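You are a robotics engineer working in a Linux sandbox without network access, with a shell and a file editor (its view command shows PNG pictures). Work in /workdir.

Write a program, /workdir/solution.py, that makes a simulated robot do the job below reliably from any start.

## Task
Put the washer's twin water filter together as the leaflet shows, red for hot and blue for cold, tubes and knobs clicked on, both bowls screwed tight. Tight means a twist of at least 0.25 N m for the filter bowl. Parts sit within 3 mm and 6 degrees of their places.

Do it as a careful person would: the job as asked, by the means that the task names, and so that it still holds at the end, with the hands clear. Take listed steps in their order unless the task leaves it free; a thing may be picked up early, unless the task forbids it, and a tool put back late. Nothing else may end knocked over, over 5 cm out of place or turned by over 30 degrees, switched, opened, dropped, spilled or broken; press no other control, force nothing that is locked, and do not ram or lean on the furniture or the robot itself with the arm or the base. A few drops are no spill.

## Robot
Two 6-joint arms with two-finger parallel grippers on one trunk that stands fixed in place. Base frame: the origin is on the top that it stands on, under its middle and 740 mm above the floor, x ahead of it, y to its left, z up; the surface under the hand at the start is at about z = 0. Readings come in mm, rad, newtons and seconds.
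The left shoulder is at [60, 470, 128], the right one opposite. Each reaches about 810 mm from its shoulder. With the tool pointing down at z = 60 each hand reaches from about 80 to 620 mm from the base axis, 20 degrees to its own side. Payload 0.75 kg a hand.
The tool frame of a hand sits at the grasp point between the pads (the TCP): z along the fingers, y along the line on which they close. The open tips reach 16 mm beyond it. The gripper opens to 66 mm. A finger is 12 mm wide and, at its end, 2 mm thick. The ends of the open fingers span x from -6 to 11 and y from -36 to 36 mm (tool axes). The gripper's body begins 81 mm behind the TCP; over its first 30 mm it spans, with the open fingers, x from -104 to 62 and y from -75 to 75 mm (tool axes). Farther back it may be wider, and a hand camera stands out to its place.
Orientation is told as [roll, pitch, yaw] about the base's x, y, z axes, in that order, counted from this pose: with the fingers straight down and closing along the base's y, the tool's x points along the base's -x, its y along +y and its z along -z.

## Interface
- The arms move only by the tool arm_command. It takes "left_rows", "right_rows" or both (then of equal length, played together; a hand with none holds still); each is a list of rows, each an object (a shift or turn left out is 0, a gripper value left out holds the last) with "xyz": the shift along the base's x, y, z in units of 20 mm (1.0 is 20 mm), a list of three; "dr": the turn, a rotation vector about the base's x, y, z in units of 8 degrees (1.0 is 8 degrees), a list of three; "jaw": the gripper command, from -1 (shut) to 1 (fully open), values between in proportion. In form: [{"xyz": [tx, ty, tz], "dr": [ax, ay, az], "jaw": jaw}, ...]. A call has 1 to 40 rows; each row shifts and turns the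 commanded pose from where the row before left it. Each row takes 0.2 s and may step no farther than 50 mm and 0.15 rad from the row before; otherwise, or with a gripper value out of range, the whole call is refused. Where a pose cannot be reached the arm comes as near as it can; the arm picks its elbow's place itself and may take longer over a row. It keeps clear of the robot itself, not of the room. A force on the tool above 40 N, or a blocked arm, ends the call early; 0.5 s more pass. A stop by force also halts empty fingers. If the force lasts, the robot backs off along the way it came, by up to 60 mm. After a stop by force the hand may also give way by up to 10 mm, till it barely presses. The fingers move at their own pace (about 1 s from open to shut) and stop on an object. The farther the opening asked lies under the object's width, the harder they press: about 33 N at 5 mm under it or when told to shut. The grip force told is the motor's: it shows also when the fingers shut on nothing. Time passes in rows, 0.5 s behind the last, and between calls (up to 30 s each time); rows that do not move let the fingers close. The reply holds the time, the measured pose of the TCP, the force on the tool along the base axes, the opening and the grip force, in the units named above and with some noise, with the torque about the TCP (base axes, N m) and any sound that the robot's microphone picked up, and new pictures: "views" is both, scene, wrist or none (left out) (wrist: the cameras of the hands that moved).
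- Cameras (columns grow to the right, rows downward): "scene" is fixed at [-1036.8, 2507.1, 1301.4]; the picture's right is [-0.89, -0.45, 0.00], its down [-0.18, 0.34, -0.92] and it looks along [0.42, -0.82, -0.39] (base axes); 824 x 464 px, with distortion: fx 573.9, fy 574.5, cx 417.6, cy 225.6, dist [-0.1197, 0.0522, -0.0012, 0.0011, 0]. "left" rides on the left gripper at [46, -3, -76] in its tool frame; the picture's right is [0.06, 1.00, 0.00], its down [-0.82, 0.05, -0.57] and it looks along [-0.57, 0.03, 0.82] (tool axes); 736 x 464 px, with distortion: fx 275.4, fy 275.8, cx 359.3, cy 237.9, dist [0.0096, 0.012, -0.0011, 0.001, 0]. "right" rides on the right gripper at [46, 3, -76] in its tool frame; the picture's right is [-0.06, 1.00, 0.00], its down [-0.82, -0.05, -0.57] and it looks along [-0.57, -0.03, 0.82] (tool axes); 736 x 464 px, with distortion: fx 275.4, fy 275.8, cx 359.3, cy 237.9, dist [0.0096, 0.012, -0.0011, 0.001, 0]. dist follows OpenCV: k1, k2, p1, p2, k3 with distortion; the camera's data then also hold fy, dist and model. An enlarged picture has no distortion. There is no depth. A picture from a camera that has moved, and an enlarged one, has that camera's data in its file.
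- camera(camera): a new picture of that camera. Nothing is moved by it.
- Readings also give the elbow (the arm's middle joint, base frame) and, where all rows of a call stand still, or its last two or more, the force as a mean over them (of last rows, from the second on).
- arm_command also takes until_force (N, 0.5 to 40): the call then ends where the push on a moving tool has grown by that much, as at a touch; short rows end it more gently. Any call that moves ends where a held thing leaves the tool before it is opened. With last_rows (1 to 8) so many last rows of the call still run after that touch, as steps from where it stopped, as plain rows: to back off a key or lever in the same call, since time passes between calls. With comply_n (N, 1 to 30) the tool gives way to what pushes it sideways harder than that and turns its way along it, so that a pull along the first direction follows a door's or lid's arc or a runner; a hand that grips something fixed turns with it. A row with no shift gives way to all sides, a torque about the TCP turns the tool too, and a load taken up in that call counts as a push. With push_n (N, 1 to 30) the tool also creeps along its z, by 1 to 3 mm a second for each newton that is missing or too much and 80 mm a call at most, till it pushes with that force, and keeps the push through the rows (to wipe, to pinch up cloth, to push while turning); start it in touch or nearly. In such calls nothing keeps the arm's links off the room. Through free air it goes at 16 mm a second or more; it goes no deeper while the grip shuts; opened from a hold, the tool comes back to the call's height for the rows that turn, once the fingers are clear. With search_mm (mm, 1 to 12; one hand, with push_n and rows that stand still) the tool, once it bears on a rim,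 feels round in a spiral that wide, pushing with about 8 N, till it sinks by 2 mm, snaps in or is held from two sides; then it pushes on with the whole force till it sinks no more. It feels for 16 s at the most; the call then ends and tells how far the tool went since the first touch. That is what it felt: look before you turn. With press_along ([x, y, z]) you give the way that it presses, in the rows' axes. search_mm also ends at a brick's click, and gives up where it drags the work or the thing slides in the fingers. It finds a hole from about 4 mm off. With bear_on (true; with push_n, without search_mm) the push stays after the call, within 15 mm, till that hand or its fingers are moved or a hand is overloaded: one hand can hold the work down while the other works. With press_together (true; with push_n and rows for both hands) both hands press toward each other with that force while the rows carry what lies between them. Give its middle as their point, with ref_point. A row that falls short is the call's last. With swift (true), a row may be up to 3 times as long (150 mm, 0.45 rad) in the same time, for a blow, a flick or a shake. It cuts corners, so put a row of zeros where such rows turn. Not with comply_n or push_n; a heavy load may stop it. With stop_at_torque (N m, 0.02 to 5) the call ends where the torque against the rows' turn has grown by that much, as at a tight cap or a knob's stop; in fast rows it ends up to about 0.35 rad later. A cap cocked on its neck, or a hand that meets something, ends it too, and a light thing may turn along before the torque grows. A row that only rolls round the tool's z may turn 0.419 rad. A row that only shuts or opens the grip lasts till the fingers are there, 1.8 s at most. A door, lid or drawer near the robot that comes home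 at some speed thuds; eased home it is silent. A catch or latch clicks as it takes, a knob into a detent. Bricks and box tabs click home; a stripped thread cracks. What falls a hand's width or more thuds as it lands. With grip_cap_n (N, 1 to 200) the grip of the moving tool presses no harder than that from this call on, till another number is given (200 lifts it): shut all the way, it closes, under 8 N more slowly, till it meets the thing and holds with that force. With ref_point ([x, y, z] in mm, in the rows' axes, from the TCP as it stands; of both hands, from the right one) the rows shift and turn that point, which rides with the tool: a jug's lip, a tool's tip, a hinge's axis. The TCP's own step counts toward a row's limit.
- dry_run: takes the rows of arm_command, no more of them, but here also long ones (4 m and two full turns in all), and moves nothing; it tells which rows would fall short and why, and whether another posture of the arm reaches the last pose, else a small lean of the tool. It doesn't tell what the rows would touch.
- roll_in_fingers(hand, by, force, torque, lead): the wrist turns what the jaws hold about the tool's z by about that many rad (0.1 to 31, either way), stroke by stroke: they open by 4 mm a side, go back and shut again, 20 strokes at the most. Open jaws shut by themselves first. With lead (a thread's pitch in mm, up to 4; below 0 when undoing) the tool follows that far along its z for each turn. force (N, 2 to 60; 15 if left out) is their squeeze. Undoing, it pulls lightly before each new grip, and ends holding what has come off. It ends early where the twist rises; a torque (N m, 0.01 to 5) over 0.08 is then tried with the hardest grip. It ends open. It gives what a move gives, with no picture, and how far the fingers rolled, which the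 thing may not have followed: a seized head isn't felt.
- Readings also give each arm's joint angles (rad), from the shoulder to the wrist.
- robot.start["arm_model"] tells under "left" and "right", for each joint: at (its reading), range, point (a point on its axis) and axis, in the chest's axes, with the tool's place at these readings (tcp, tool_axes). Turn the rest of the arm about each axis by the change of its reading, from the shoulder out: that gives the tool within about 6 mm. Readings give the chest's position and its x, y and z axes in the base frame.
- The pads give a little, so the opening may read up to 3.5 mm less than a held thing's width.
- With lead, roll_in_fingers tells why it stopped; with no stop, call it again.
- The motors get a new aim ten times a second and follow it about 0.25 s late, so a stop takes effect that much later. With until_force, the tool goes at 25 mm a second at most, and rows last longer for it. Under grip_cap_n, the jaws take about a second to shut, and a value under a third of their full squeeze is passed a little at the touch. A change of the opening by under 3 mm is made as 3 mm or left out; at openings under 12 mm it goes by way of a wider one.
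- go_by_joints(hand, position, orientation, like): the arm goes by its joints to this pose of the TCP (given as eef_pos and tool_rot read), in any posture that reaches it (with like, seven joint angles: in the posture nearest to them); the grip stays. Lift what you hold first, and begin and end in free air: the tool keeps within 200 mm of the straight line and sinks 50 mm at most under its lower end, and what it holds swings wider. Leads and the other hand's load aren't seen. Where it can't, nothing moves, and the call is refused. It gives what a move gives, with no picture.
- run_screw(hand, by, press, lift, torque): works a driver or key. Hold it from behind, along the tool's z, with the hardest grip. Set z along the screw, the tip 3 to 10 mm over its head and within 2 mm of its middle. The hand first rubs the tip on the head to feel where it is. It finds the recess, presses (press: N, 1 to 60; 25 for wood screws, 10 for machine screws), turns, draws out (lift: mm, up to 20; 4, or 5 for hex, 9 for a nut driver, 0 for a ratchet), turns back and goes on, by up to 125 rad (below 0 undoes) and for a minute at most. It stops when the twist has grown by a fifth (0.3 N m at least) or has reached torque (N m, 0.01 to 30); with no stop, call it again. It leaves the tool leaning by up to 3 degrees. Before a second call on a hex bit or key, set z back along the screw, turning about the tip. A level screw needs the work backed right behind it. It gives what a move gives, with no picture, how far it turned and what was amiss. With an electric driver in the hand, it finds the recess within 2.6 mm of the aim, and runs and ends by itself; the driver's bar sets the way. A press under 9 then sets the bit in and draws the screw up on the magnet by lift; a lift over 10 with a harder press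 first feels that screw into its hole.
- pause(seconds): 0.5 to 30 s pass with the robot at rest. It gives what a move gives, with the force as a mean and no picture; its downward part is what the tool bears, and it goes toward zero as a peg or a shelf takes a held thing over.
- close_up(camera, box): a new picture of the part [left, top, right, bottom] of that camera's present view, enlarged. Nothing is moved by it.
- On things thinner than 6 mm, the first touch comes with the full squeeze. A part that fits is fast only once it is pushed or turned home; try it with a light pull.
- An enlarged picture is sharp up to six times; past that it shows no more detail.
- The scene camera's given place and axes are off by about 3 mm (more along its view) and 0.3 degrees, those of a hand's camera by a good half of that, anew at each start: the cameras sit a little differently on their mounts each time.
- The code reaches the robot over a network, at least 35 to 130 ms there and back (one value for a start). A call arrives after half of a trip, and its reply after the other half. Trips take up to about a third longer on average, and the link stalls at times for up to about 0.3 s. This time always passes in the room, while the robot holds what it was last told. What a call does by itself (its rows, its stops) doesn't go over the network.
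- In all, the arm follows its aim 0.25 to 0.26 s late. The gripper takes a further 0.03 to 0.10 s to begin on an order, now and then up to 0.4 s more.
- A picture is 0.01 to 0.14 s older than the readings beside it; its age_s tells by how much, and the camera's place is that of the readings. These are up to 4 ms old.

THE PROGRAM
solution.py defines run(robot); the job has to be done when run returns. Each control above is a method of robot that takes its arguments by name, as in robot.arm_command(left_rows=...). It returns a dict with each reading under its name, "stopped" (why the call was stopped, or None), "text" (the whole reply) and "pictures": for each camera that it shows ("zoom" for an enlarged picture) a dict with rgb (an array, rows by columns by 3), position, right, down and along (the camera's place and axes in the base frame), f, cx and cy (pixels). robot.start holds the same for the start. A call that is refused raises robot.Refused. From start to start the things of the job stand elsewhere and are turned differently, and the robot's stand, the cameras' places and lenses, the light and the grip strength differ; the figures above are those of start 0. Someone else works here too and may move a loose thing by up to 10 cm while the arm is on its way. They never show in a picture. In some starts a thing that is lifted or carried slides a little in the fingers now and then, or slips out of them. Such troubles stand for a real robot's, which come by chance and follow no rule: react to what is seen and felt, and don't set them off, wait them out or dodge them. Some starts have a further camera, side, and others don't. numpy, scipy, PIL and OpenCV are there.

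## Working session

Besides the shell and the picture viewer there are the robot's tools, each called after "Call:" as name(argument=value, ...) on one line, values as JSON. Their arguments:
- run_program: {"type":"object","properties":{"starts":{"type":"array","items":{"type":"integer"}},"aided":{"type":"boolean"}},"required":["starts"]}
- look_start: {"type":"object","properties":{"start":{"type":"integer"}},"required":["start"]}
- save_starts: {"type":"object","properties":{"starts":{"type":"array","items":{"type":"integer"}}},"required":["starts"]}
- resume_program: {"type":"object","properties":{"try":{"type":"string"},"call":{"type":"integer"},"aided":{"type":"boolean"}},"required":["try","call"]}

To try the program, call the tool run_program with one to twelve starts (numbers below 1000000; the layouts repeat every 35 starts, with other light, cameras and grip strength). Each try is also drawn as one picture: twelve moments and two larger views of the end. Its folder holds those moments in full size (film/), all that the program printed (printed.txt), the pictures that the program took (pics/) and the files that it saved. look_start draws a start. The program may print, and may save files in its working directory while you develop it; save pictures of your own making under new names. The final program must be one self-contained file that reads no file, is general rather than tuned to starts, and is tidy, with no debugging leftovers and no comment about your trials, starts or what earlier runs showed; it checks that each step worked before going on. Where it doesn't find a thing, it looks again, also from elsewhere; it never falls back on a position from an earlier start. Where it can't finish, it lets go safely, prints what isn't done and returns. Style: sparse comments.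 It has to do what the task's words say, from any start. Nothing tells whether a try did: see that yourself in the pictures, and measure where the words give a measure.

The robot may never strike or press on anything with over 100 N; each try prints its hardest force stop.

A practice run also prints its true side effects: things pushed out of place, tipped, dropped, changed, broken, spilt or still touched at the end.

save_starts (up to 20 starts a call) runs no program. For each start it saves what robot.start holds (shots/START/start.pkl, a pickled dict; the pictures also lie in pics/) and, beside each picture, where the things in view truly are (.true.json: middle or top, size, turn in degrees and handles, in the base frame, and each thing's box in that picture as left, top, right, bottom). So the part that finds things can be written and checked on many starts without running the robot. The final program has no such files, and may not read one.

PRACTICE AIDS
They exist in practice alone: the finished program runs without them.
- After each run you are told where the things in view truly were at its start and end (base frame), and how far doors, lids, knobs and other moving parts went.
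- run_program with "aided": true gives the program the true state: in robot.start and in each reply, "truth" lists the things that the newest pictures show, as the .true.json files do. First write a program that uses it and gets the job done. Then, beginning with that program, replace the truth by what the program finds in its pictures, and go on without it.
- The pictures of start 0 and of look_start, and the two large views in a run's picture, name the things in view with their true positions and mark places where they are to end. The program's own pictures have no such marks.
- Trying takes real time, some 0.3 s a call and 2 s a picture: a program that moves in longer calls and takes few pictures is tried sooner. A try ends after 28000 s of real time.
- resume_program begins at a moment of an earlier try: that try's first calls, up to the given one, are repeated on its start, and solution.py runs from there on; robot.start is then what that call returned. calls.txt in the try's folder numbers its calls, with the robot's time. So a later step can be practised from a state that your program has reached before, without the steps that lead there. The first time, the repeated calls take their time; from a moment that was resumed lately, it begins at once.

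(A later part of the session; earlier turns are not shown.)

```bash
cd /workdir; cat src/d_arm.py src/e_hand.py src/f_space.py
```

```text
class Arm:
    """Six joints: waist, shoulder, elbow, forearm roll, wrist pitch and hand roll."""

    LOW = np.array([-2.6, -1.65, 0.55, -2.3, 0.35, -2.9])
    HIGH = np.array([2.6, 1.13, 2.9, 2.3, 2.08, 2.9])

    def __init__(self, model, chest):
        point = np.array(model["point"]) + chest
        self.shoulder = point[1]
        self.upper, self.fore = norm(point[3] - point[1]), norm(point[5] - point[3])
        self.hand = norm(np.array(model["tcp"]) + chest - point[5])
        side = np.sign(model["axis"][0][2])
        self.signs = np.array([side, 1, 1, side, 1, side])
        ahead, _, up = (point[3] - point[1]) @ rot(Z * side * model["at"][0])
        self.crook = np.arctan2(ahead, up) - model["at"][1]

    def links(self, q):
        """The elbow, the wrist and the tool's frame."""
        waist = rot(Z * q[0])
        forearm = waist @ rot(Y * (q[1] + q[2]))
        elbow = self.shoulder + waist @ [np.sin(q[1] + self.crook), 0, np.cos(q[1] + self.crook)] * self.upper
        wrist = elbow + forearm[:, 2] * self.fore
        R = forearm @ rot(Z * q[3]) @ rot(Y * q[4]) @ rot(Z * q[5])
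        return elbow, wrist, frame(R, wrist + R[:, 2] * self.hand)

    def pose(self, q):
        return self.links(q)[2]

    def solve(self, T, slack=0.0):
        """The joint angles for a tool pose, or None where it lies out of comfortable reach."""
        d = T[:3, 3] - T[:3, 2] * self.hand - self.shoulder
        a, b, c = self.upper, self.fore, norm(d)
        if not 120 < c < a + b:
            return None
        waist = np.arctan2(d[1], d[0])
        lean = angle(d, Z) - np.arccos((a * a + c * c - b * b) / (2 * a * c))
        bend = np.arccos((c * c - a * a - b * b) / (2 * a * b))
        R = (rot(Z * waist) @ rot(Y * (lean + bend))).T @ T[:3, :3]
        q = np.array([waist, lean - self.crook, bend + self.crook, np.arctan2(R[1, 2], R[0, 2]),
                      np.arccos(np.clip(R[2, 2], -1, 1)), np.arctan2(R[2, 1], -R[2, 0])])
        return q if np.all(q > self.LOW - slack) and np.all(q < self.HIGH + slack) else None


class Calibration:
    """Kalman filter over the manifold's place and each arm's joint errors: a lasting part and a passing one."""

    LASTING = np.array([0.03, 0.02, 0.025, 0.04, 0.045, 0.04])
    PASSING = np.array([0.0025, 0.002, 0.003, 0.004, 0.004, 0.005])

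    def __init__(self):
        self.state = np.zeros(27)
        self.cover = np.diag(np.r_[self.LASTING, self.PASSING, self.LASTING, self.PASSING, 0, 0, 0] ** 2)

    def errors(self, index, state=None):
        state = self.state if state is None else state
        return state[12 * index:12 * index + 12].reshape(2, 6).sum(0)

    def lasting(self, index):
        return self.state[12 * index:12 * index + 6]

    def manifold(self, state=None):
        x, y, yaw = (self.state if state is None else state)[24:]
        return frame(rot(Z * yaw), (x, y, 0))

    def place_manifold(self, pose):
        self.state[24:] = pose[0, 3], pose[1, 3], np.arctan2(pose[1, 0], pose[0, 0])
        self.cover[24:], self.cover[:, 24:] = 0, 0
        self.cover[24:, 24:] = np.diag([50.0, 50.0, 0.3]) ** 2

    def travelled(self, index, way):
        kept, part = np.exp(-norm(way) / 0.3), slice(12 * index + 6, 12 * index + 12)
        self.state[part] *= kept
        self.cover[part] *= kept
        self.cover[:, part] *= kept
        self.cover[part, part] += np.diag(self.PASSING ** 2 * (1 - kept ** 2) + 0.0005 ** 2)
        self.cover[24:, 24:] += np.diag([0.1, 0.1, 0.0005]) ** 2

    def observe(self, index, camera_at, fit):
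        """Takes in a fit of the manifold; False, with nothing changed, where it is too far from the forecast."""
        def miss(state):
            return offset(inv(fit.pose) @ inv(camera_at(self.errors(index, state))) @ self.manifold(state))

        noise = np.linalg.inv(fit.information + spread(30, 30, 30, 10, 10, 10))
        noise += np.linalg.inv(spread(0.1, 0.1, 0.2, 0.1, 0.1, 0.1))
        state = self.state
        for _ in range(3):
            here = miss(state)
            H = np.transpose([(miss(state + 1e-5 * e) - here) / 1e-5 for e in np.eye(27)])
            surprise = H @ (state - self.state) - here
            weight = np.linalg.inv(H @ self.cover @ H.T + noise)
            gain = self.cover @ H.T @ weight
            state = self.state + gain @ surprise
        self.chi = surprise @ weight @ surprise
        if self.chi > 60:
            return False
        self.state, self.cover = state, self.cover - gain @ H @ self.cover
        self.cover = (self.cover + self.cover.T) / 2
        return True


TABLE = grid(np.arange(0.0, 560, 8), np.arange(-560.0, 561, 8), [0.0])


class Trouble(Exception):
    """A step did not work out; the job looks again and tries anew."""


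def between(A, B, t):
    return frame(rot(rotvec(B[:3, :3] @ A[:3, :3].T) * t) @ A[:3, :3], A[:3, 3] + t * (B[:3, 3] - A[:3, 3]))


def steps(A, B, shift, turn):
    return max(norm(B[:3, 3] - A[:3, 3]) / shift, norm(rotvec(B[:3, :3] @ A[:3, :3].T)) / turn)


def pose_of(picture):
    return frame(squared(np.c_[picture["right"], picture["down"], picture["along"]]), picture["position"])


class Hand:
    """One arm with its gripper and camera. Poses and joint angles are the calibrated ones."""

    # Friction keeps each joint about this far behind its command, whichever way it goes.
    SLACK = np.array([0.002, 0.013, 0.007, 0.004, 0.004, 0.002])

    def __init__(self, robot, name, index, calibration):
        self.robot, self.name, self.index, self.calibration = robot, name, index, calibration
        self.arm = Arm(robot.start["arm_model"][name], np.array(robot.start["chest position"]))
        self.angles, self.load, self.tone, self.gain = None, None, None, 1.0
        self.way, self.lead, self.slack, self.clicked = np.zeros(6), np.zeros(6), self.SLACK, False
        self.take(robot.start)
        picture = robot.start["pictures"][name]
        self.mount = inv(self.pose) @ pose_of(picture)

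    def take(self, reply):
        angles = np.array(reply[self.name + "_joint angles"])[[0, 1, 3, 4, 5, 6]] * self.arm.signs
        if self.angles is not None:
            self.calibration.travelled(self.index, angles - self.angles)
        self.angles, self.opening = angles, reply[self.name + "_grip_width"]
        self.force, self.torque = np.array(reply[self.name + "_force"]), np.array(reply[self.name + "_wrist_torque"])
        self.clicked |= any(line.startswith("heard") and ("snap" in line or "click" in line)
                            for line in reply["text"].splitlines())
        return reply

    @property
    def q(self):
        return self.angles + self.calibration.errors(self.index)

    @property
    def pose(self):
        return self.arm.pose(self.q)

    @property
    def camera(self):
        return self.pose @ self.mount

    def camera_with(self, errors):
        return self.arm.pose(self.angles + errors) @ self.mount

    def command(self, rows, **options):
        for first in range(0, len(rows), 40):
            try:
                reply = self.take(self.robot.arm_command(**{self.name + "_rows": rows[first:first + 40]}, **options))
            except self.robot.Refused as error:
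                raise Trouble(str(error)) from error
            if reply["stopped"]:
                break
        return reply

    def follow(self, path, **options):
        """Runs through joint angles, a row for each, leading every joint by its slack."""
        start, before, errors = self.q, self.way, self.calibration.errors(self.index)
        reached, rows, command = start, [], start - errors + self.lead
        aim = self.arm.pose(command)
        for q in path:
            goes = ((q - reached) * self.way > 0) | (np.abs(q - reached) > 0.0012)
            self.way, reached = np.where(goes, np.sign(q - reached), self.way), np.where(goes, q, reached)
            command = np.where(goes, reached - errors + self.slack * self.way, command)
            last, aim = aim, self.arm.pose(command)
            count = int(steps(last, aim, 49, 0.147)) + 1
            rows += [{"xyz": list((aim[:3, 3] - last[:3, 3]) / 20 / count),
                      "dr": list(rotvec(aim[:3, :3] @ last[:3, :3].T) / (8 * DEG) / count)}] * count
        reply = self.command(rows, **options)
        overshoot = (self.q - reached) * self.way * (self.way * before < 0) * (norm(reached - start) < 0.06)
        self.slack = np.clip(self.slack - 0.3 * overshoot, 0.3 * self.SLACK, 1.3 * self.SLACK)
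        trust = 0.5 * np.exp(-norm(reached - start) / 0.2)
        self.lead = trust * (command - self.angles) + (1 - trust) * self.slack * self.way
        if reply["stopped"]:
            self.way, self.lead = np.zeros(6), np.zeros(6)
            raise Trouble(reply["stopped"])
        return reply

    def ease(self, goal, point, within, tries=8):
        """Closes in on a pose with a point of the tool. Elbow and wrist do the last part, as they move more finely."""
        for _ in range(tries):
            q, here = self.q, apply(self.pose, point)
            miss = apply(goal, point) - here
            if norm(miss * [1, 1, 0.7]) < within:
                break
            if norm(miss) > 7:
                self.slide(goal, 5)
            else:
                effects = np.transpose([apply(self.arm.pose(q + 1e-4 * e), point) - here for e in np.eye(6)[2:5]])
                self.follow([q + np.r_[0, 0, np.linalg.lstsq(effects, 1e-4 * miss, 0.05)[0], 0]])

    def line(self, goal, speed):
        """Joint angles along a straight line, `speed` mm apart."""
        start = self.pose
        count = int(steps(start, goal, speed, 0.12)) + 1
        path = [self.arm.solve(between(start, goal, (k + 1) / count), 0.2) for k in range(count)]
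        if any(q is None for q in path):
            raise Trouble("out of reach")
        return path

    def slide(self, goal, speed=20, **options):
        return self.follow(self.line(goal, speed), **options)

    def rise(self, height):
        """Goes straight up, as far as the arm reaches."""
        poses = [shifted(self.pose, Z * z) for z in np.arange(height, 5, -10)]
        goal = next((T for T in poses if self.arm.solve(T, 0.12) is not None), None)
        if goal is not None:
            self.slide(goal, 12)

    def press(self, force, rows, **options):
        """Creeps straight down till the tool pushes with that force."""
        down = self.arm.pose(self.angles)[:3, :3] @ -self.pose[2, :3]
        reply = self.command([{"xyz": [0, 0, 0]}] * rows, push_n=force, press_along=list(down), **options)
        self.way, self.lead = np.zeros(6), np.zeros(6)
        return reply

    def rest(self):
        return self.command([{"xyz": [0, 0, 0]}] * 4)

    def jaws(self, opening, **options):
        return self.command([{"jaw": float(np.clip(opening / 33 - 1, -1, 1))}], **options)

    def shoot(self):
        """A picture, scaled so that the bare table is (1, 1, 1)."""
        picture = self.command([{"xyz": [0, 0, 0]}], views="wrist")["pictures"][self.name]
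        shot = Shot(picture, self.mount, self.opening)
        table = apply(inv(self.camera), TABLE)
        table = table[shot.shows(table)]
        if len(table) > 100:
            colours = shot.sample(shot.image, shot.project(table)) + 1
            self.tone = np.median(colours, 0) if self.tone is None else self.tone
            ratios = np.log(colours / self.tone)
            bare = np.ptp(ratios, axis=1) < 0.08
            if bare.sum() > 50:
                self.gain = np.exp(np.clip(np.percentile(ratios[bare].mean(1), 60), -0.4, 0.4))
        shot.image /= np.float32(self.tone * self.gain)
        return shot

    def measure_mount(self):
        """Finds the camera's true place on the gripper from the outline of the open fingers."""
        shot = self.shoot()
        shot.free[:] = 1
        fit = shot.align(lambda eye: finger_outline(self.opening), inv(self.mount), spread(2, 2, 2, 0.2, 0.2, 0.2),
                         (20, 12, 6, 3, 2), least=0.03)
        if fit.support > 0.6:
            self.mount = inv(fit.pose)
        return fit.support > 0.6

    def holds(self):
        width = 4.4 if self.load.kind is SEAL else 2 * self.load.kind.radius
        return max(1.5, width - 6) < self.opening < width + 5

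    def sight_load(self, shot, again=False):
        """Measures how the held part sits in the fingers. Again: keeps the last measure unless it has slid."""
        load = self.load
        if not self.holds():
            raise Trouble(f"the {load} is not in the fingers")
        pose = inv(self.mount) @ load.pose
        fit = shot.lock(load.outline, [pose], load.leeway(PINCH, 2.5, 1.5, 3, 2, 4, 2))
        if again:
            same = shot.align(load.outline, pose, spread(*[0.05] * 6), (2,))
            fit = same if same.support > fit.support - 0.2 else fit
        elif fit.support < 0.38:
            swung = [inv(self.mount) @ frame(rot(Y * a * DEG), PINCH + z * Z) @ frame(p=-PINCH) @ load.pose
                     for a, z in grid(range(-45, 46, 15), (-15, 0, 15))]
            wide = shot.lock(load.outline, swung, load.leeway(PINCH, 6, 1.5, 6, 3, 6, 3), tries=20000)
            fit = wide if wide.support > max(fit.support + 0.15, 0.45) else fit
        self.lfit = fit
        seen = fit.support > (0.18 if again else 0.3)
        if seen:
            load.move(self.mount @ fit.pose)
        return seen

    def roll(self, by, pace, **options):
        """Turns the last joint alone, `pace` rad a row."""
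        count = int(abs(by) / pace) + 1
        turn = self.arm.pose(self.angles + self.lead)[:3, 2] * by / count / (8 * DEG)
        reply = self.command([{"dr": list(turn)}] * count, **options)
        if options:
            self.way, self.lead = np.zeros(6), np.zeros(6)
        return reply


TRUNK = [Solid(np.zeros(3), Z, 50, 85), Solid(70 * Z, unit([-0.3, 0, 1]), 28, 480),
         Solid(np.array([-130.0, 0, 520]), Z, 70, 200)]
PINCH, TIPS = np.array([1.5, 0, 10]), np.array([4, 0, 16.6])


def backed(T, distance):
    return shifted(T, -distance * T[:3, 2])


def rod(a, b, radius):
    return Solid(a, unit(b - a), radius, norm(b - a))


def arm_base(arm):
    foot = flat(arm.shoulder)
    return [Solid(foot, Z, 112, 22), Solid(foot, Z, 72, 170), Box(frame(p=foot - 130 * X), np.array([70, 55, 80]))]


def arm_links(arm, q):
    elbow, wrist, T = arm.links(q)
    return [rod(arm.shoulder, elbow, 50), rod(elbow, wrist, 50), rod(apply(T, 17 * Z), apply(T, -230 * Z), 115)]


def gripper_cloud(opening):
    """Points on the gripper in the tool's frame, each with the radius of a ball around it."""
    back, along, out, side = grid([0, 6, 13, 21, 30, 40, 52, 65, 80], [0, 0.5, 1], [0, 1], [-1, 1]).T
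    fingers = np.c_[(10 + 0.18 * back) * along - (3 + 0.36 * back) * (1 - along),
                    side * (opening / 2 + out * (2.5 + 0.42 * back)), 16.6 - back, 0.04 * back]
    face = grid(np.linspace(-100, 58, 11), np.linspace(-71, 71, 10), [-87], [7])
    camera = grid([46, 64], [-18, 0, 18], [-80], [10])
    housing = grid(np.linspace(-80, 40, 4), [-52, 0, 52], [-112, -145], [28])
    return np.vstack([fingers, face, camera, housing])


def distances(points, obstacle):
    if isinstance(obstacle, Box):
        beyond = np.abs(apply(inv(obstacle.pose), points)) - obstacle.half
    else:
        e = points - obstacle.foot
        z = e @ obstacle.axis
        beyond = np.c_[np.sqrt(np.maximum((e * e).sum(1) - z * z, 0)) - obstacle.radius,
                       np.maximum(-z, z - obstacle.length)]
    return np.sqrt((np.maximum(beyond, 0) ** 2).sum(1)) + np.minimum(beyond.max(1), 0)


class Space:
    """Clearances of one arm, and of what it holds, among obstacles."""

    def __init__(self, arm, obstacles, opening, load=None):
        self.arm, self.obstacles, self.cloud = arm, obstacles, gripper_cloud(opening)
        if load is not None:
            self.cloud = np.vstack([self.cloud, np.c_[load, np.zeros(len(load))]])

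    def gap(self, q, low=False):
        """The least clearance. Height counts for less than room; in `low` moves only where it runs out."""
        elbow, wrist, T = self.arm.links(q)
        links = np.linspace(wrist, elbow, 8)
        points = np.vstack([apply(T, self.cloud[:, :3]), links])
        radii = np.r_[self.cloud[:, 3], np.full(len(links), 45)]
        least = (points[:, 2] - radii).min()
        least = min(least, 15 + least / 5)
        if low:
            least = 60 if (points[:, 2] - 2.5 * np.minimum(radii, 7) - np.maximum(radii - 7, 0)).min() > 0 else -1
        outer = np.array([distances(np.vstack([apply(T, -60 * Z), links]), o).min() for o in self.obstacles])
        for k in np.argsort(outer):
            if outer[k] - 170 < min(least, 60):
                least = min(least, (distances(points, self.obstacles[k]) - radii).min())
        return least

    def along(self, poses, slack=0.0):
        """The least clearance over low tool poses; -inf if one is out of reach."""
        qs = [self.arm.solve(T, slack) for T in poses]
        if any(q is None for q in qs) or np.ptp(qs, axis=0).max() > 1.5:
            return -np.inf
        return min(self.gap(q, True) for q in qs)

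    def ways_up(self, q):
        T = self.arm.pose(q)
        lifts = [self.arm.solve(shifted(T, Z * height), 0.05) for height in (40, 100, 170)]
        raised = q.copy()
        raised[1:5] = -0.2, 1.55, q[3], np.clip(q[1] + q[2] + q[4] - 1.35, 0.9, 1.9)
        return [q] + [lift for lift in lifts if lift is not None and np.abs(lift - q).max() < 1] + [raised]

    def leg(self, a, b):
        """Samples of a straight leg in joint space: joint angles, clearances, and their spacing in mm."""
        length = norm((b - a) * [520, 480, 380, 220, 220, 110])
        qs = np.linspace(a, b, int(length / 25) + 2)
        return qs, np.array([self.gap(q) for q in qs]), length / (len(qs) - 1)

    def route(self, start, goal, speed):
        """Joint angles for each row of a roomy way, going slowly where it is tight; None if there is none."""
        nodes = self.ways_up(start) + self.ways_up(goal)[::-1]
        best = [(0.0, [])] + [(np.inf, None)] * (len(nodes) - 1)
        for i, k in itertools.combinations(range(len(nodes)), 2):
            if best[i][0] + 100 * norm(nodes[k] - nodes[i]) < min(best[k][0], best[-1][0]):
                qs, gaps, step = self.leg(nodes[i], nodes[k])
                cost = best[i][0] + 30 + step * np.sum(1 + (np.maximum(40 - gaps[1:], 0) / 12) ** 4)
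                if cost < best[k][0] and gaps[1:].min() > min(2, gaps[0]):
                    best[k] = cost, best[i][1] + [(qs, gaps)]
            if i == 0 and k == len(nodes) - 1 and best[k][1] and best[k][1][0][1].min() > 40:
                break
        if best[-1][1] is None:
            return None
        path = []
        for qs, gaps in best[-1][1]:
            poses = [self.arm.pose(q) for q in qs]
            paces = np.clip(np.minimum(gaps[1:], gaps[:-1]), 12, speed)
            rows = np.cumsum([0] + [steps(A, B, pace, pace / 330) for A, B, pace in zip(poses, poses[1:], paces)])
            at = np.interp(np.linspace(0, rows[-1], int(rows[-1]) + 2)[1:], rows, np.linspace(0, 1, len(qs)))
            path += [qs[0] + t * (qs[-1] - qs[0]) for t in at]
        return path
```

```bash
cd /workdir; cat src/f_world.py src/g_bench.py src/h_plan.py
```

```text
STEPS = [(kind, colour) for kind in (SEAL, TUBE, CARTRIDGE, BOWL, KNOB) for colour in SIDES]


def seat_of(kind, colour):
    return frame(p=(SIDES[colour] * (VALVE if kind is KNOB else HEAD), 0, kind.seat))


def part_for(kind, colour):
    return kind, colour if kind in (CARTRIDGE, KNOB) else None


class World:
    """What stands on the table, and how it is found in views."""

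    def __init__(self):
        self.calibration, self.found_manifold = Calibration(), False
        self.loose, self.fitted, self.leaflet, self.emptied = [], [], [], []

    @property
    def manifold(self):
        return self.calibration.manifold()

    def manifold_bodies(self):
        stems = [Solid(s * VALVE * X, Z, 4, STEM_TOP) for s in (-1, 1)]
        bodies = [moved(self.manifold, solid) for solid in BRASS_SOLIDS + stems]
        return bodies + [Box(self.manifold @ frame(p=5 * Z), np.array([160, 60, 5]))] if self.found_manifold else []

    def parts(self, without=None):
        """All parts and blocks but one, given as a loose thing or as a step."""
        fitted = [Thing(*step, self.manifold @ seat_of(*step)) for step in self.fitted if step != without]
        return fitted + [thing for thing in self.loose if thing is not without]

    def hiding(self, view, thing=None):
        """What may hide a thing, or else the manifold, in the camera's frame."""
        solids = view.robot + [other.solid for other in self.parts(thing) if other.kind not in (BLOCK, SEAL)]
        solids += self.manifold_bodies() if thing else []
        return [moved(inv(view.camera), solid) for solid in solids if isinstance(solid, Solid)]

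    def take_away(self, thing):
        self.loose.remove(thing)
        self.emptied.append(thing.block)

    def missing(self, held):
        """Kind and colour of each thing that should be on the table and has not been found there."""
        wanted = [part_for(*step) for step in STEPS if step not in self.fitted] + [(BLOCK, None)] * 2
        for thing in self.loose + held:
            wanted.remove(part_for(thing.kind, thing.colour))
        return wanted

    def match(self, view, thing, poses, play):
        """Fits a resting thing near one of these poses: its pose, the support, and the share of it in view."""
        guess = Thing(thing.kind, None, poses[0])
        prior = guess.leeway(guess.centre, play, play, 0.7, 0.5, 0.5, 8)
        solids = self.hiding(view, thing)
        solids += [moved(inv(view.camera), thing.block.solid._replace(radius=26))] if thing.block else []
        fit = view.shot.lock(thing.outline, [inv(view.camera) @ pose for pose in poses], prior, solids)
        pose = view.camera @ fit.pose
        rests = abs(pose[2, 3] - guess.pose[2, 3]) < 16 and abs(angle(pose[:3, 2], Z) - angle(guess.axis, Z)) < 0.2
        return pose, fit.support * rests, fit.seen / len(thing.outline(inv(fit.pose)[:3, 3]).points)

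    def shown(self, view, thing):
        """The share of a thing that a view should show."""
        points = apply(inv(view.camera), skin(thing.solid))
        return np.mean(view.shot.shows(points) & ~blocked(np.zeros(3), points, self.hiding(view, thing)))

    def confirm(self, views, thing):
        """Measures a thing in the best views of it and gives their support, NaN if no view should show it."""
        rated = [(self.shown(view, thing), norm(view.camera[:3, 3] - thing.centre), view) for view in views]
        rated = sorted([r for r in rated if r[0] > 0.6 and r[1] < 700], key=lambda r: r[1] / r[0] ** 2)[:3]
        fits = [self.match(view, thing, [thing.pose], 7) for _, _, view in rated]
        good = [pose for pose, support, _ in fits if support > 0.55]
        if good and not thing.block:
            thing.move(good[0])
        return np.median([support for _, support, _ in fits]) if fits else np.nan

    def explain(self, views, view, material, ray, wanted):
        """The wanted thing that accounts best for a patch, with its merit."""
        best, colour = (0.5, None), material if material in PAINTS else None
        for kind, mark in MARKS[material]:
            for rank, tilt in enumerate(TILTS[kind] if (kind, colour) in wanted else ()):
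                poses = list(stances(kind, mark, tilt, view.camera[:3, 3], ray))
                thing, trust = Thing(kind, colour, poses[0]), 0.85 if rank else 1
                if trust < best[0] or any(distances(thing.centre[None], box) < 0 for box in self.leaflet):
                    continue
                thing.pose, support, share = self.match(view, thing, poses, 9)
                if support * min(share + 0.4, 1) > 0.5:
                    best = max(best, (trust * self.confirm(views, thing), thing), key=lambda pair: pair[0])
                LOG.append((material, 0, kind.name, tilt, support, best[0], thing.centre))
        return best

    def candidates(self, views, material, wanted):
        """Things that account for the patches of a material, each with its merit."""
        known = [thing.solid for thing in self.parts()]
        known += [Box(self.manifold @ frame(p=(s * 90, -46, 10)), np.array([63, 15, 1])) for s in (-1, 1)]
        known += [] if material in PAINTS else self.leaflet
        known += self.manifold_bodies() if material in ("wood", "grey") else []
        seeds, found = [(*patch, view) for view in views for patch in patches(view, material, known)], []
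        for distance, ray, view in sorted(seeds, key=lambda seed: seed[0]):
            eye = view.camera[:3, 3]
            explained = [thing.solid._replace(radius=thing.kind.radius + 8) for _, thing in found]
            if not blocked(eye, np.array([eye + 2 * distance * ray]), explained)[0]:
                found += [pair for pair in [self.explain(views, view, material, ray, wanted)] if pair[1]]
        return found

    def adopt(self, found, held):
        for merit, thing in sorted(found, key=lambda pair: -pair[0]):
            thing.merit = merit
            alone = all(norm(thing.centre - other.centre) > 20 for other in self.parts())
            if alone and (thing.kind, thing.colour) in self.missing(held):
                self.loose.append(thing)
            else: LOG.append(('extra', 0, thing.kind.name, 0, merit, 0, thing.centre))

    def update(self, views, held):
        """Measures the known things anew and looks for missing ones. One view alone does not rule a thing out."""
        supports = {thing: self.confirm(views, thing) for thing in self.loose if not thing.block}
        doubted = [thing for thing in self.loose if supports[thing.block or thing] < 0.4]
        LOG.extend(('confirm', 0, t.kind.name, 0, s, 0, t.centre) for t, s in supports.items())
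        self.loose = [thing for thing in self.loose if thing not in doubted]
        for material, marks in MARKS.items():
            wanted = self.missing(held)
            if any((kind, material if material in PAINTS else None) in wanted for kind, _ in marks):
                self.adopt(self.candidates(views, material, wanted), held)
            if material == "wood" and (TUBE, None) in wanted:
                tubes = [Thing(TUBE, None, None, thing) for thing in self.loose
                         if thing.kind is BLOCK and thing not in self.emptied]
                rated = [(self.confirm(views, tube), tube) for tube in tubes]
                LOG.extend(('intube', 0, 'tube', 0, s, 0, t.centre) for s, t in rated)
                self.adopt([pair for pair in rated if pair[0] > 0.3], held)
        if len(views) == 1:
            self.adopt([(0, thing) for thing in doubted if not thing.block], held)
            self.adopt([(0, thing) for thing in doubted if thing.block in self.loose], held)
LOG=[]


# Places to look from, high over the table: heading from the shoulder, reach, the tool's lean and roll.
VIEWS = [(-45, 240, 0, -45), (-60, 240, 0, 0), (-75, 400, 0, -45), (-60, 240, 0, 45), (-30, 240, 0, 45),
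         (-15, 240, 0, -45), (15, 320, 15, -90)]
MORE_VIEWS = [(-90, 240, 0, 45), (-100, 300, 0, 0), (-60, 400, 15, 45), (-45, 440, 20, 0), (-25, 420, 20, -45),
              (-10, 400, 15, 45), (0, 200, -15, 0), (-45, 200, -15, 0), (20, 240, 0, 45)]


class Bench(World):
    """The table with the two hands that look at it and move over it."""

    def __init__(self, robot):
        super().__init__()
        self.hands = [Hand(robot, name, k, self.calibration) for k, name in enumerate(("left", "right"))]
        self.stand = TRUNK + [body for hand in self.hands for body in arm_base(hand.arm)]

    def other(self, hand):
        return self.hands[1 - hand.index]

    def other_arm(self, hand):
        return arm_links(self.other(hand).arm, self.other(hand).q)

    @property
    def held(self):
        return [hand.load for hand in self.hands if hand.load]

    @property
    def holder(self):
        return next((hand for hand in self.hands if hand.load), None)

    def obstacles(self, without=None):
        return self.stand + self.manifold_bodies() + self.leaflet + [thing.solid for thing in self.parts(without)]

    def space(self, hand, without=None):
        return Space(hand.arm, self.obstacles(without), 66)

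    def travel(self, hand, goal):
        q, load = hand.arm.solve(goal, 0.05), hand.load
        space = Space(hand.arm, self.obstacles() + self.other_arm(hand), hand.opening, load and skin(load.solid))
        path = None if q is None else space.route(hand.q, q, 36 if load else 45)
        if path is None:
            raise Trouble("no free way")
        hand.follow(path)

    def park(self, hand):
        goal = frame(DOWN, hand.arm.shoulder + [240, 0, 170])
        if norm(hand.pose[:3, 3] - goal[:3, 3]) > 30:
            self.travel(hand, goal)

    def look(self, hand):
        """A new view, with the hand calibrated on the manifold where that shows; also whether it does."""
        shot = hand.shoot()
        robot = self.stand + self.other_arm(hand) + ([moved(hand.pose, hand.load.solid)] if hand.load else [])
        seen = self.sight_manifold(hand, View(shot, hand.camera, robot))
        return View(shot, hand.camera, robot), seen

    def sight_manifold(self, hand, view):
        """Calibrates on the manifold. Where it is not as expected, it is sought in the whole picture."""
        def fit_at(pose):
            self.mfit = view.shot.align(manifold_outline, inv(view.camera) @ pose, spread(20, 20, 20, 4, 4, 4),
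                                   (12, 9, 6, 4, 3, 2, 2), self.hiding(view), least=0.012)
            return self.mfit

        def observe(fit):
            return self.calibration.observe(hand.index, hand.camera_with, fit)

        if self.found_manifold:
            fit = fit_at(self.manifold)
            if fit.seen < 100 or (fit.support > 0.48 and observe(fit)):
                return fit.seen >= 100
        fitted, self.fitted = self.fitted, []
        fit = fit_at(search_manifold(view))
        self.fitted = fitted
        if fit.support < 0.6 or fit.seen < 150:
            return False
        if not (self.found_manifold and observe(fit)):
            self.calibration.place_manifold(view.camera @ fit.pose)
            self.found_manifold = True
            return observe(fit)
        return True

    def sight(self, view, thing):
        """Measures a loose thing from near by; False if it is not seen there."""
        thing = thing.block or thing
        prior = thing.leeway(thing.centre, 4, 4, 3, 1.5, 1.5, 4)
        fit = view.shot.lock(thing.outline, [inv(view.camera) @ thing.pose], prior, self.hiding(view, thing))
        self.fit = fit
        if fit.support > 0.4:
            thing.move(view.camera @ fit.pose)
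        return fit.support > 0.4

    @staticmethod
    def lookouts(hand, views):
        side = np.sign(hand.arm.shoulder[1])
        for heading, reach, lean, roll in views:
            T = frame(rot(-Y * lean * DEG) @ rot(Z * side * roll * DEG) @ DOWN, (reach, 0, 300))
            yield frame(rot(Z * side * heading * DEG), flat(hand.arm.shoulder)) @ T

    def lookouts_over(self, hand, point):
        """Poses that show the table round a point, with the camera on different sides."""
        reach, space = point - hand.arm.shoulder, self.space(hand)
        for roll in (-70, 0, 70):
            turns = [rot(Z * np.arctan2(reach[1], reach[0])) @ rot(-Y * lean * DEG) @ rot(Z * roll * DEG) @ DOWN
                     for lean in (0, 15, -15, 30, -30, 45)]
            poses = [backed(frame(R, flat(point) + 30 * R[:, 0]), 260) for R in turns]
            yield from [T for T in poses if space.along([T]) > 25][:1]

    def tour(self, hand, poses):
        """The views from those of the poses that the hand gets to."""
        self.park(self.other(hand))
        taken = []
        for T in poses:
            with contextlib.suppress(Trouble):
                self.travel(hand, T)
                taken.append((hand.angles, self.look(hand)[0]))
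        return taken

    def survey(self, views):
        tours = [(hand, self.tour(hand, self.lookouts(hand, views))) for hand in self.hands]
        views = [view._replace(camera=hand.arm.pose(angles + self.calibration.lasting(hand.index)) @ hand.mount)
                 for hand, taken in tours for angles, view in taken]
        self.leaflet = self.leaflet or search_leaflet(views)
        if self.found_manifold:
            self.update(views, self.held)

    def look_over(self, point):
        hand = min(self.hands, key=lambda hand: norm(point - hand.arm.shoulder) - 1000 * bool(hand.load))
        self.update([view for _, view in self.tour(hand, self.lookouts_over(hand, point))], self.held)


# `grip` is the tool's pose in the part's frame, `place` the part's pose on the table or, if `final`, on the manifold.
Plan = namedtuple("Plan", "cost hand thing grip place final")
SPINS = [frame(rot(Z * a)) for a in np.arange(24) * 15 * DEG]


def strain(arm, T, slack):
    """What speaks against a tool pose: a leaning tool, joints near their limits, a stretched arm."""
    q = arm.solve(T, slack) if T[2, 2] < -0.45 and abs(T[2, 1]) < 0.52 else None
    if q is None:
        return np.inf
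    margin = np.minimum(q - arm.LOW, arm.HIGH - q)
    cramp = 30 * np.maximum(0.3 - margin, 0).sum() + 80 * max(0.9 - q[2], 0)
    return 12 * angle(T[:3, 2], -Z) ** 2 + 25 * abs(T[2, 1]) + abs(q[5]) + cramp


def easiest(space, options, poses_of, least, ample=22, slack=0.0):
    """The cost and the choice among options (extra cost, tool pose, choice) that leave the least room or more."""
    best = np.inf, None
    ranked = [(extra + strain(space.arm, T, slack), T, choice) for extra, T, choice in options]
    for cost, T, choice in sorted(ranked, key=lambda option: option[0]):
        if cost >= best[0]:
            break
        room = space.along(poses_of(T), slack)
        cost += max(ample - room, 0) ** 2 / 12
        if room > least and cost < best[0]:
            best = cost, choice
    return best


def approach(T):
    return [T, backed(T, 35), backed(T, 75), shifted(T, 45 * Z)]


class Planner:
    """Chooses a hand and a grip that bring a part to its seat, or else to a handier place on the table."""

    def __init__(self, bench):
        self.bench = bench

    @staticmethod
    def ways_to_hold(kind):
        """Tool poses in the part's frame, all but for a turn about its axis."""
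        for tilt in range(-180, 180, 15):
            sideways = 30 < abs(tilt) < 150
            if kind is SEAL:
                pinches = [(0, side * SEAL_WALL, kind.grip - abs(tilt) / 30) for side in (-1, 1) if abs(tilt) <= 30]
            elif sideways:
                pinches = [(0, 0, 14)] if kind is KNOB else [(0, 0, share * kind.length) for share in (0.5, 0.68)]
            else:
                pinches = [(0, 0, kind.grip if abs(tilt) < 90 else max(kind.length - kind.grip, 12))]
            for pinch in pinches:
                between_pads = PINCH * [kind is not BOWL, 1, 1.35 if sideways and kind is TUBE else 1]
                yield frame(rot(Y * tilt * DEG) @ DOWN, pinch) @ frame(p=-between_pads)

    def grips(self, hand, thing):
        """For each way to hold the thing that the hand can take: the cost and the grip."""
        space, found = self.bench.space(hand, thing), []
        up = Z @ thing.pose[:3, :3]
        level = frame(rot(Z * np.arctan2(up[1], up[0])))
        for hold in self.ways_to_hold(thing.kind):
            grips = [level @ spin @ hold for spin in SPINS]
            cost, grip = easiest(space, [(0, thing.pose @ grip, grip) for grip in grips], approach, 3)
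            if grip is not None:
                found.append((cost, grip))
        return sorted(found, key=lambda option: option[0])

    def at_seat(self, hand, kind, colour, grip, without=None):
        """The cost and the part's pose on the manifold, turned the best way, for fitting it with that grip."""
        # A bowl has room to pass over the tube off centre, nearer to the arm.
        low, high = 62 if kind is SEAL else kind.seat + 8, kind.entry + (-12 if kind is BOWL else 10)
        entry = shifted(self.bench.manifold, Z * (high - kind.seat))
        # A seal goes on with the side away from the fingers lowest.
        hook = frame(rot(np.cross(unit(flat(apply(grip, PINCH))), Z) * 12 * DEG * (kind is SEAL)))
        outside = unit([SIDES[colour] * (2 if kind is KNOB else 1), -1, 0])
        options = [(-8 * (seat @ grip)[:3, 0] @ outside, entry @ seat @ grip, seat)
                   for seat in (seat_of(kind, colour) @ spin @ hook for spin in SPINS)]
        space, slack = self.bench.space(hand, without), 0.1 if hand.load else 0
        return easiest(space, options, lambda T: [T, shifted(T, Z * (low - high))], 2, 14, slack)

    def at_spot(self, hand, thing, grip, place):
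        """The same for setting the part down on the table in that pose, or turned about the vertical."""
        spot = frame(p=apply(place, Z * thing.kind.length / 2))
        reach = unit(flat(spot[:3, 3] - hand.arm.shoulder))
        # A lying part is best taken up again with its axis across the line from the shoulder.
        options = [(10 * abs(reach @ pose[:3, 2]), pose @ grip, pose)
                   for pose in (spot @ spin @ inv(spot) @ place for spin in SPINS)]
        return easiest(self.bench.space(hand, thing), options, approach, 5)

    def spots(self, thing, hands):
        """Free places on the table within easy reach of these hands, the best first."""
        points = grid(np.arange(20.0, 500, 20), np.arange(-400.0, 401, 20), [12.0])
        room = np.min([distances(points, obstacle) for obstacle in self.bench.obstacles(thing)], 0) - thing.kind.radius
        cost = np.maximum(80 - room, 0) ** 2 / 60 + np.where(room < 16, np.inf, 0)
        cost += np.linalg.norm(points - thing.centre, axis=1) / 40
        for hand in hands:
            reach = np.linalg.norm((points - hand.arm.shoulder)[:, :2], axis=1)
            cost += (np.maximum(reach - 450, 0) / 18) ** 2 + (np.maximum(300 - reach, 0) / 18) ** 2
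        chosen = []
        for k in np.argsort(cost)[:400]:
            if cost[k] < np.inf and all(norm(flat(points[k]) - other) > 35 for _, other in chosen):
                chosen.append((cost[k], flat(points[k])))
        return chosen[:6]

    def fetch(self, thing, colour):
        """The best plan for a loose thing, or None."""
        return self.plan(thing, colour, {hand: self.grips(hand, thing) for hand in self.bench.hands}, 35, [])

    def carry(self, hand, colour, direct):
        """The best plan for what a hand holds. At worst it is set down as it hangs in the fingers."""
        load = hand.load
        hanging = frame(DOWN) @ load.pose
        hanging = shifted(hanging, -apply(frame(DOWN), load.centre) * [1, 1, 0])
        hanging = shifted(hanging, -Z * skin(Thing(load.kind, None, hanging).solid)[:, 2].min())
        thing = Thing(load.kind, load.colour, hand.pose @ load.pose)
        plan = self.plan(thing, colour, {hand: [(0, inv(load.pose))]}, 120 * direct, [(400, hanging)])
        if plan is None:
            raise Trouble(f"no room for the {load}")
        return plan

    def plan(self, thing, colour, grips, fair, more_stances):
        """Fits the thing at once if that costs less than `fair`, and not at all if that is 0; else weighs up."""
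        kind = thing.kind

        def fitting(grips):
            plans = [Plan(np.inf, *[None] * 5)]
            for hand in grips:
                for cost, grip in grips[hand]:
                    tilt = angle(grip[:3, 2], -Z) / DEG
                    if tilt < kind.lean + 7:
                        more, place = self.at_seat(hand, kind, colour, grip, thing)
                        plans.append(Plan(cost + tilt + more, hand, thing, grip, place, True))
            return min(plans, key=lambda plan: plan.cost)

        best = fitting(grips if fair else {})
        if best.cost < fair:
            return best
        ideal = fitting({hand: [(0, hold) for hold in self.ways_to_hold(kind)] for hand in self.bench.hands})
        lying = [] if kind is SEAL else [(120, frame(rot(Y * np.pi / 2), (-kind.length / 2, 0, kind.radius)))]
        for (extra, stance), hand in itertools.product([(45, frame())] + lying + more_stances, grips):
            extra += min(ideal.cost, 200)
            spots = self.spots(thing, {hand, ideal.hand or hand}) if extra < best.cost else []
            for (cost, grip), (far, spot) in itertools.product(grips[hand], spots):
                if cost + far + extra < best.cost:
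                    more, place = self.at_spot(hand, thing, grip, shifted(self.rolled(stance, grip), spot))
                    plan = Plan(cost + far + extra + more, hand, thing, grip, place, False)
                    best = min(best, plan, key=lambda p: p.cost)
        return best if best.hand else None

    @staticmethod
    def rolled(stance, grip):
        """The stance, turned about the part's axis so that the fingers close level and come from above."""
        level = frame(rot(Z * np.arctan2(grip[0, 1], grip[1, 1])))
        return min((stance @ spin @ level for spin in SPINS[::12]), key=lambda pose: (pose @ grip)[2, 2])
```

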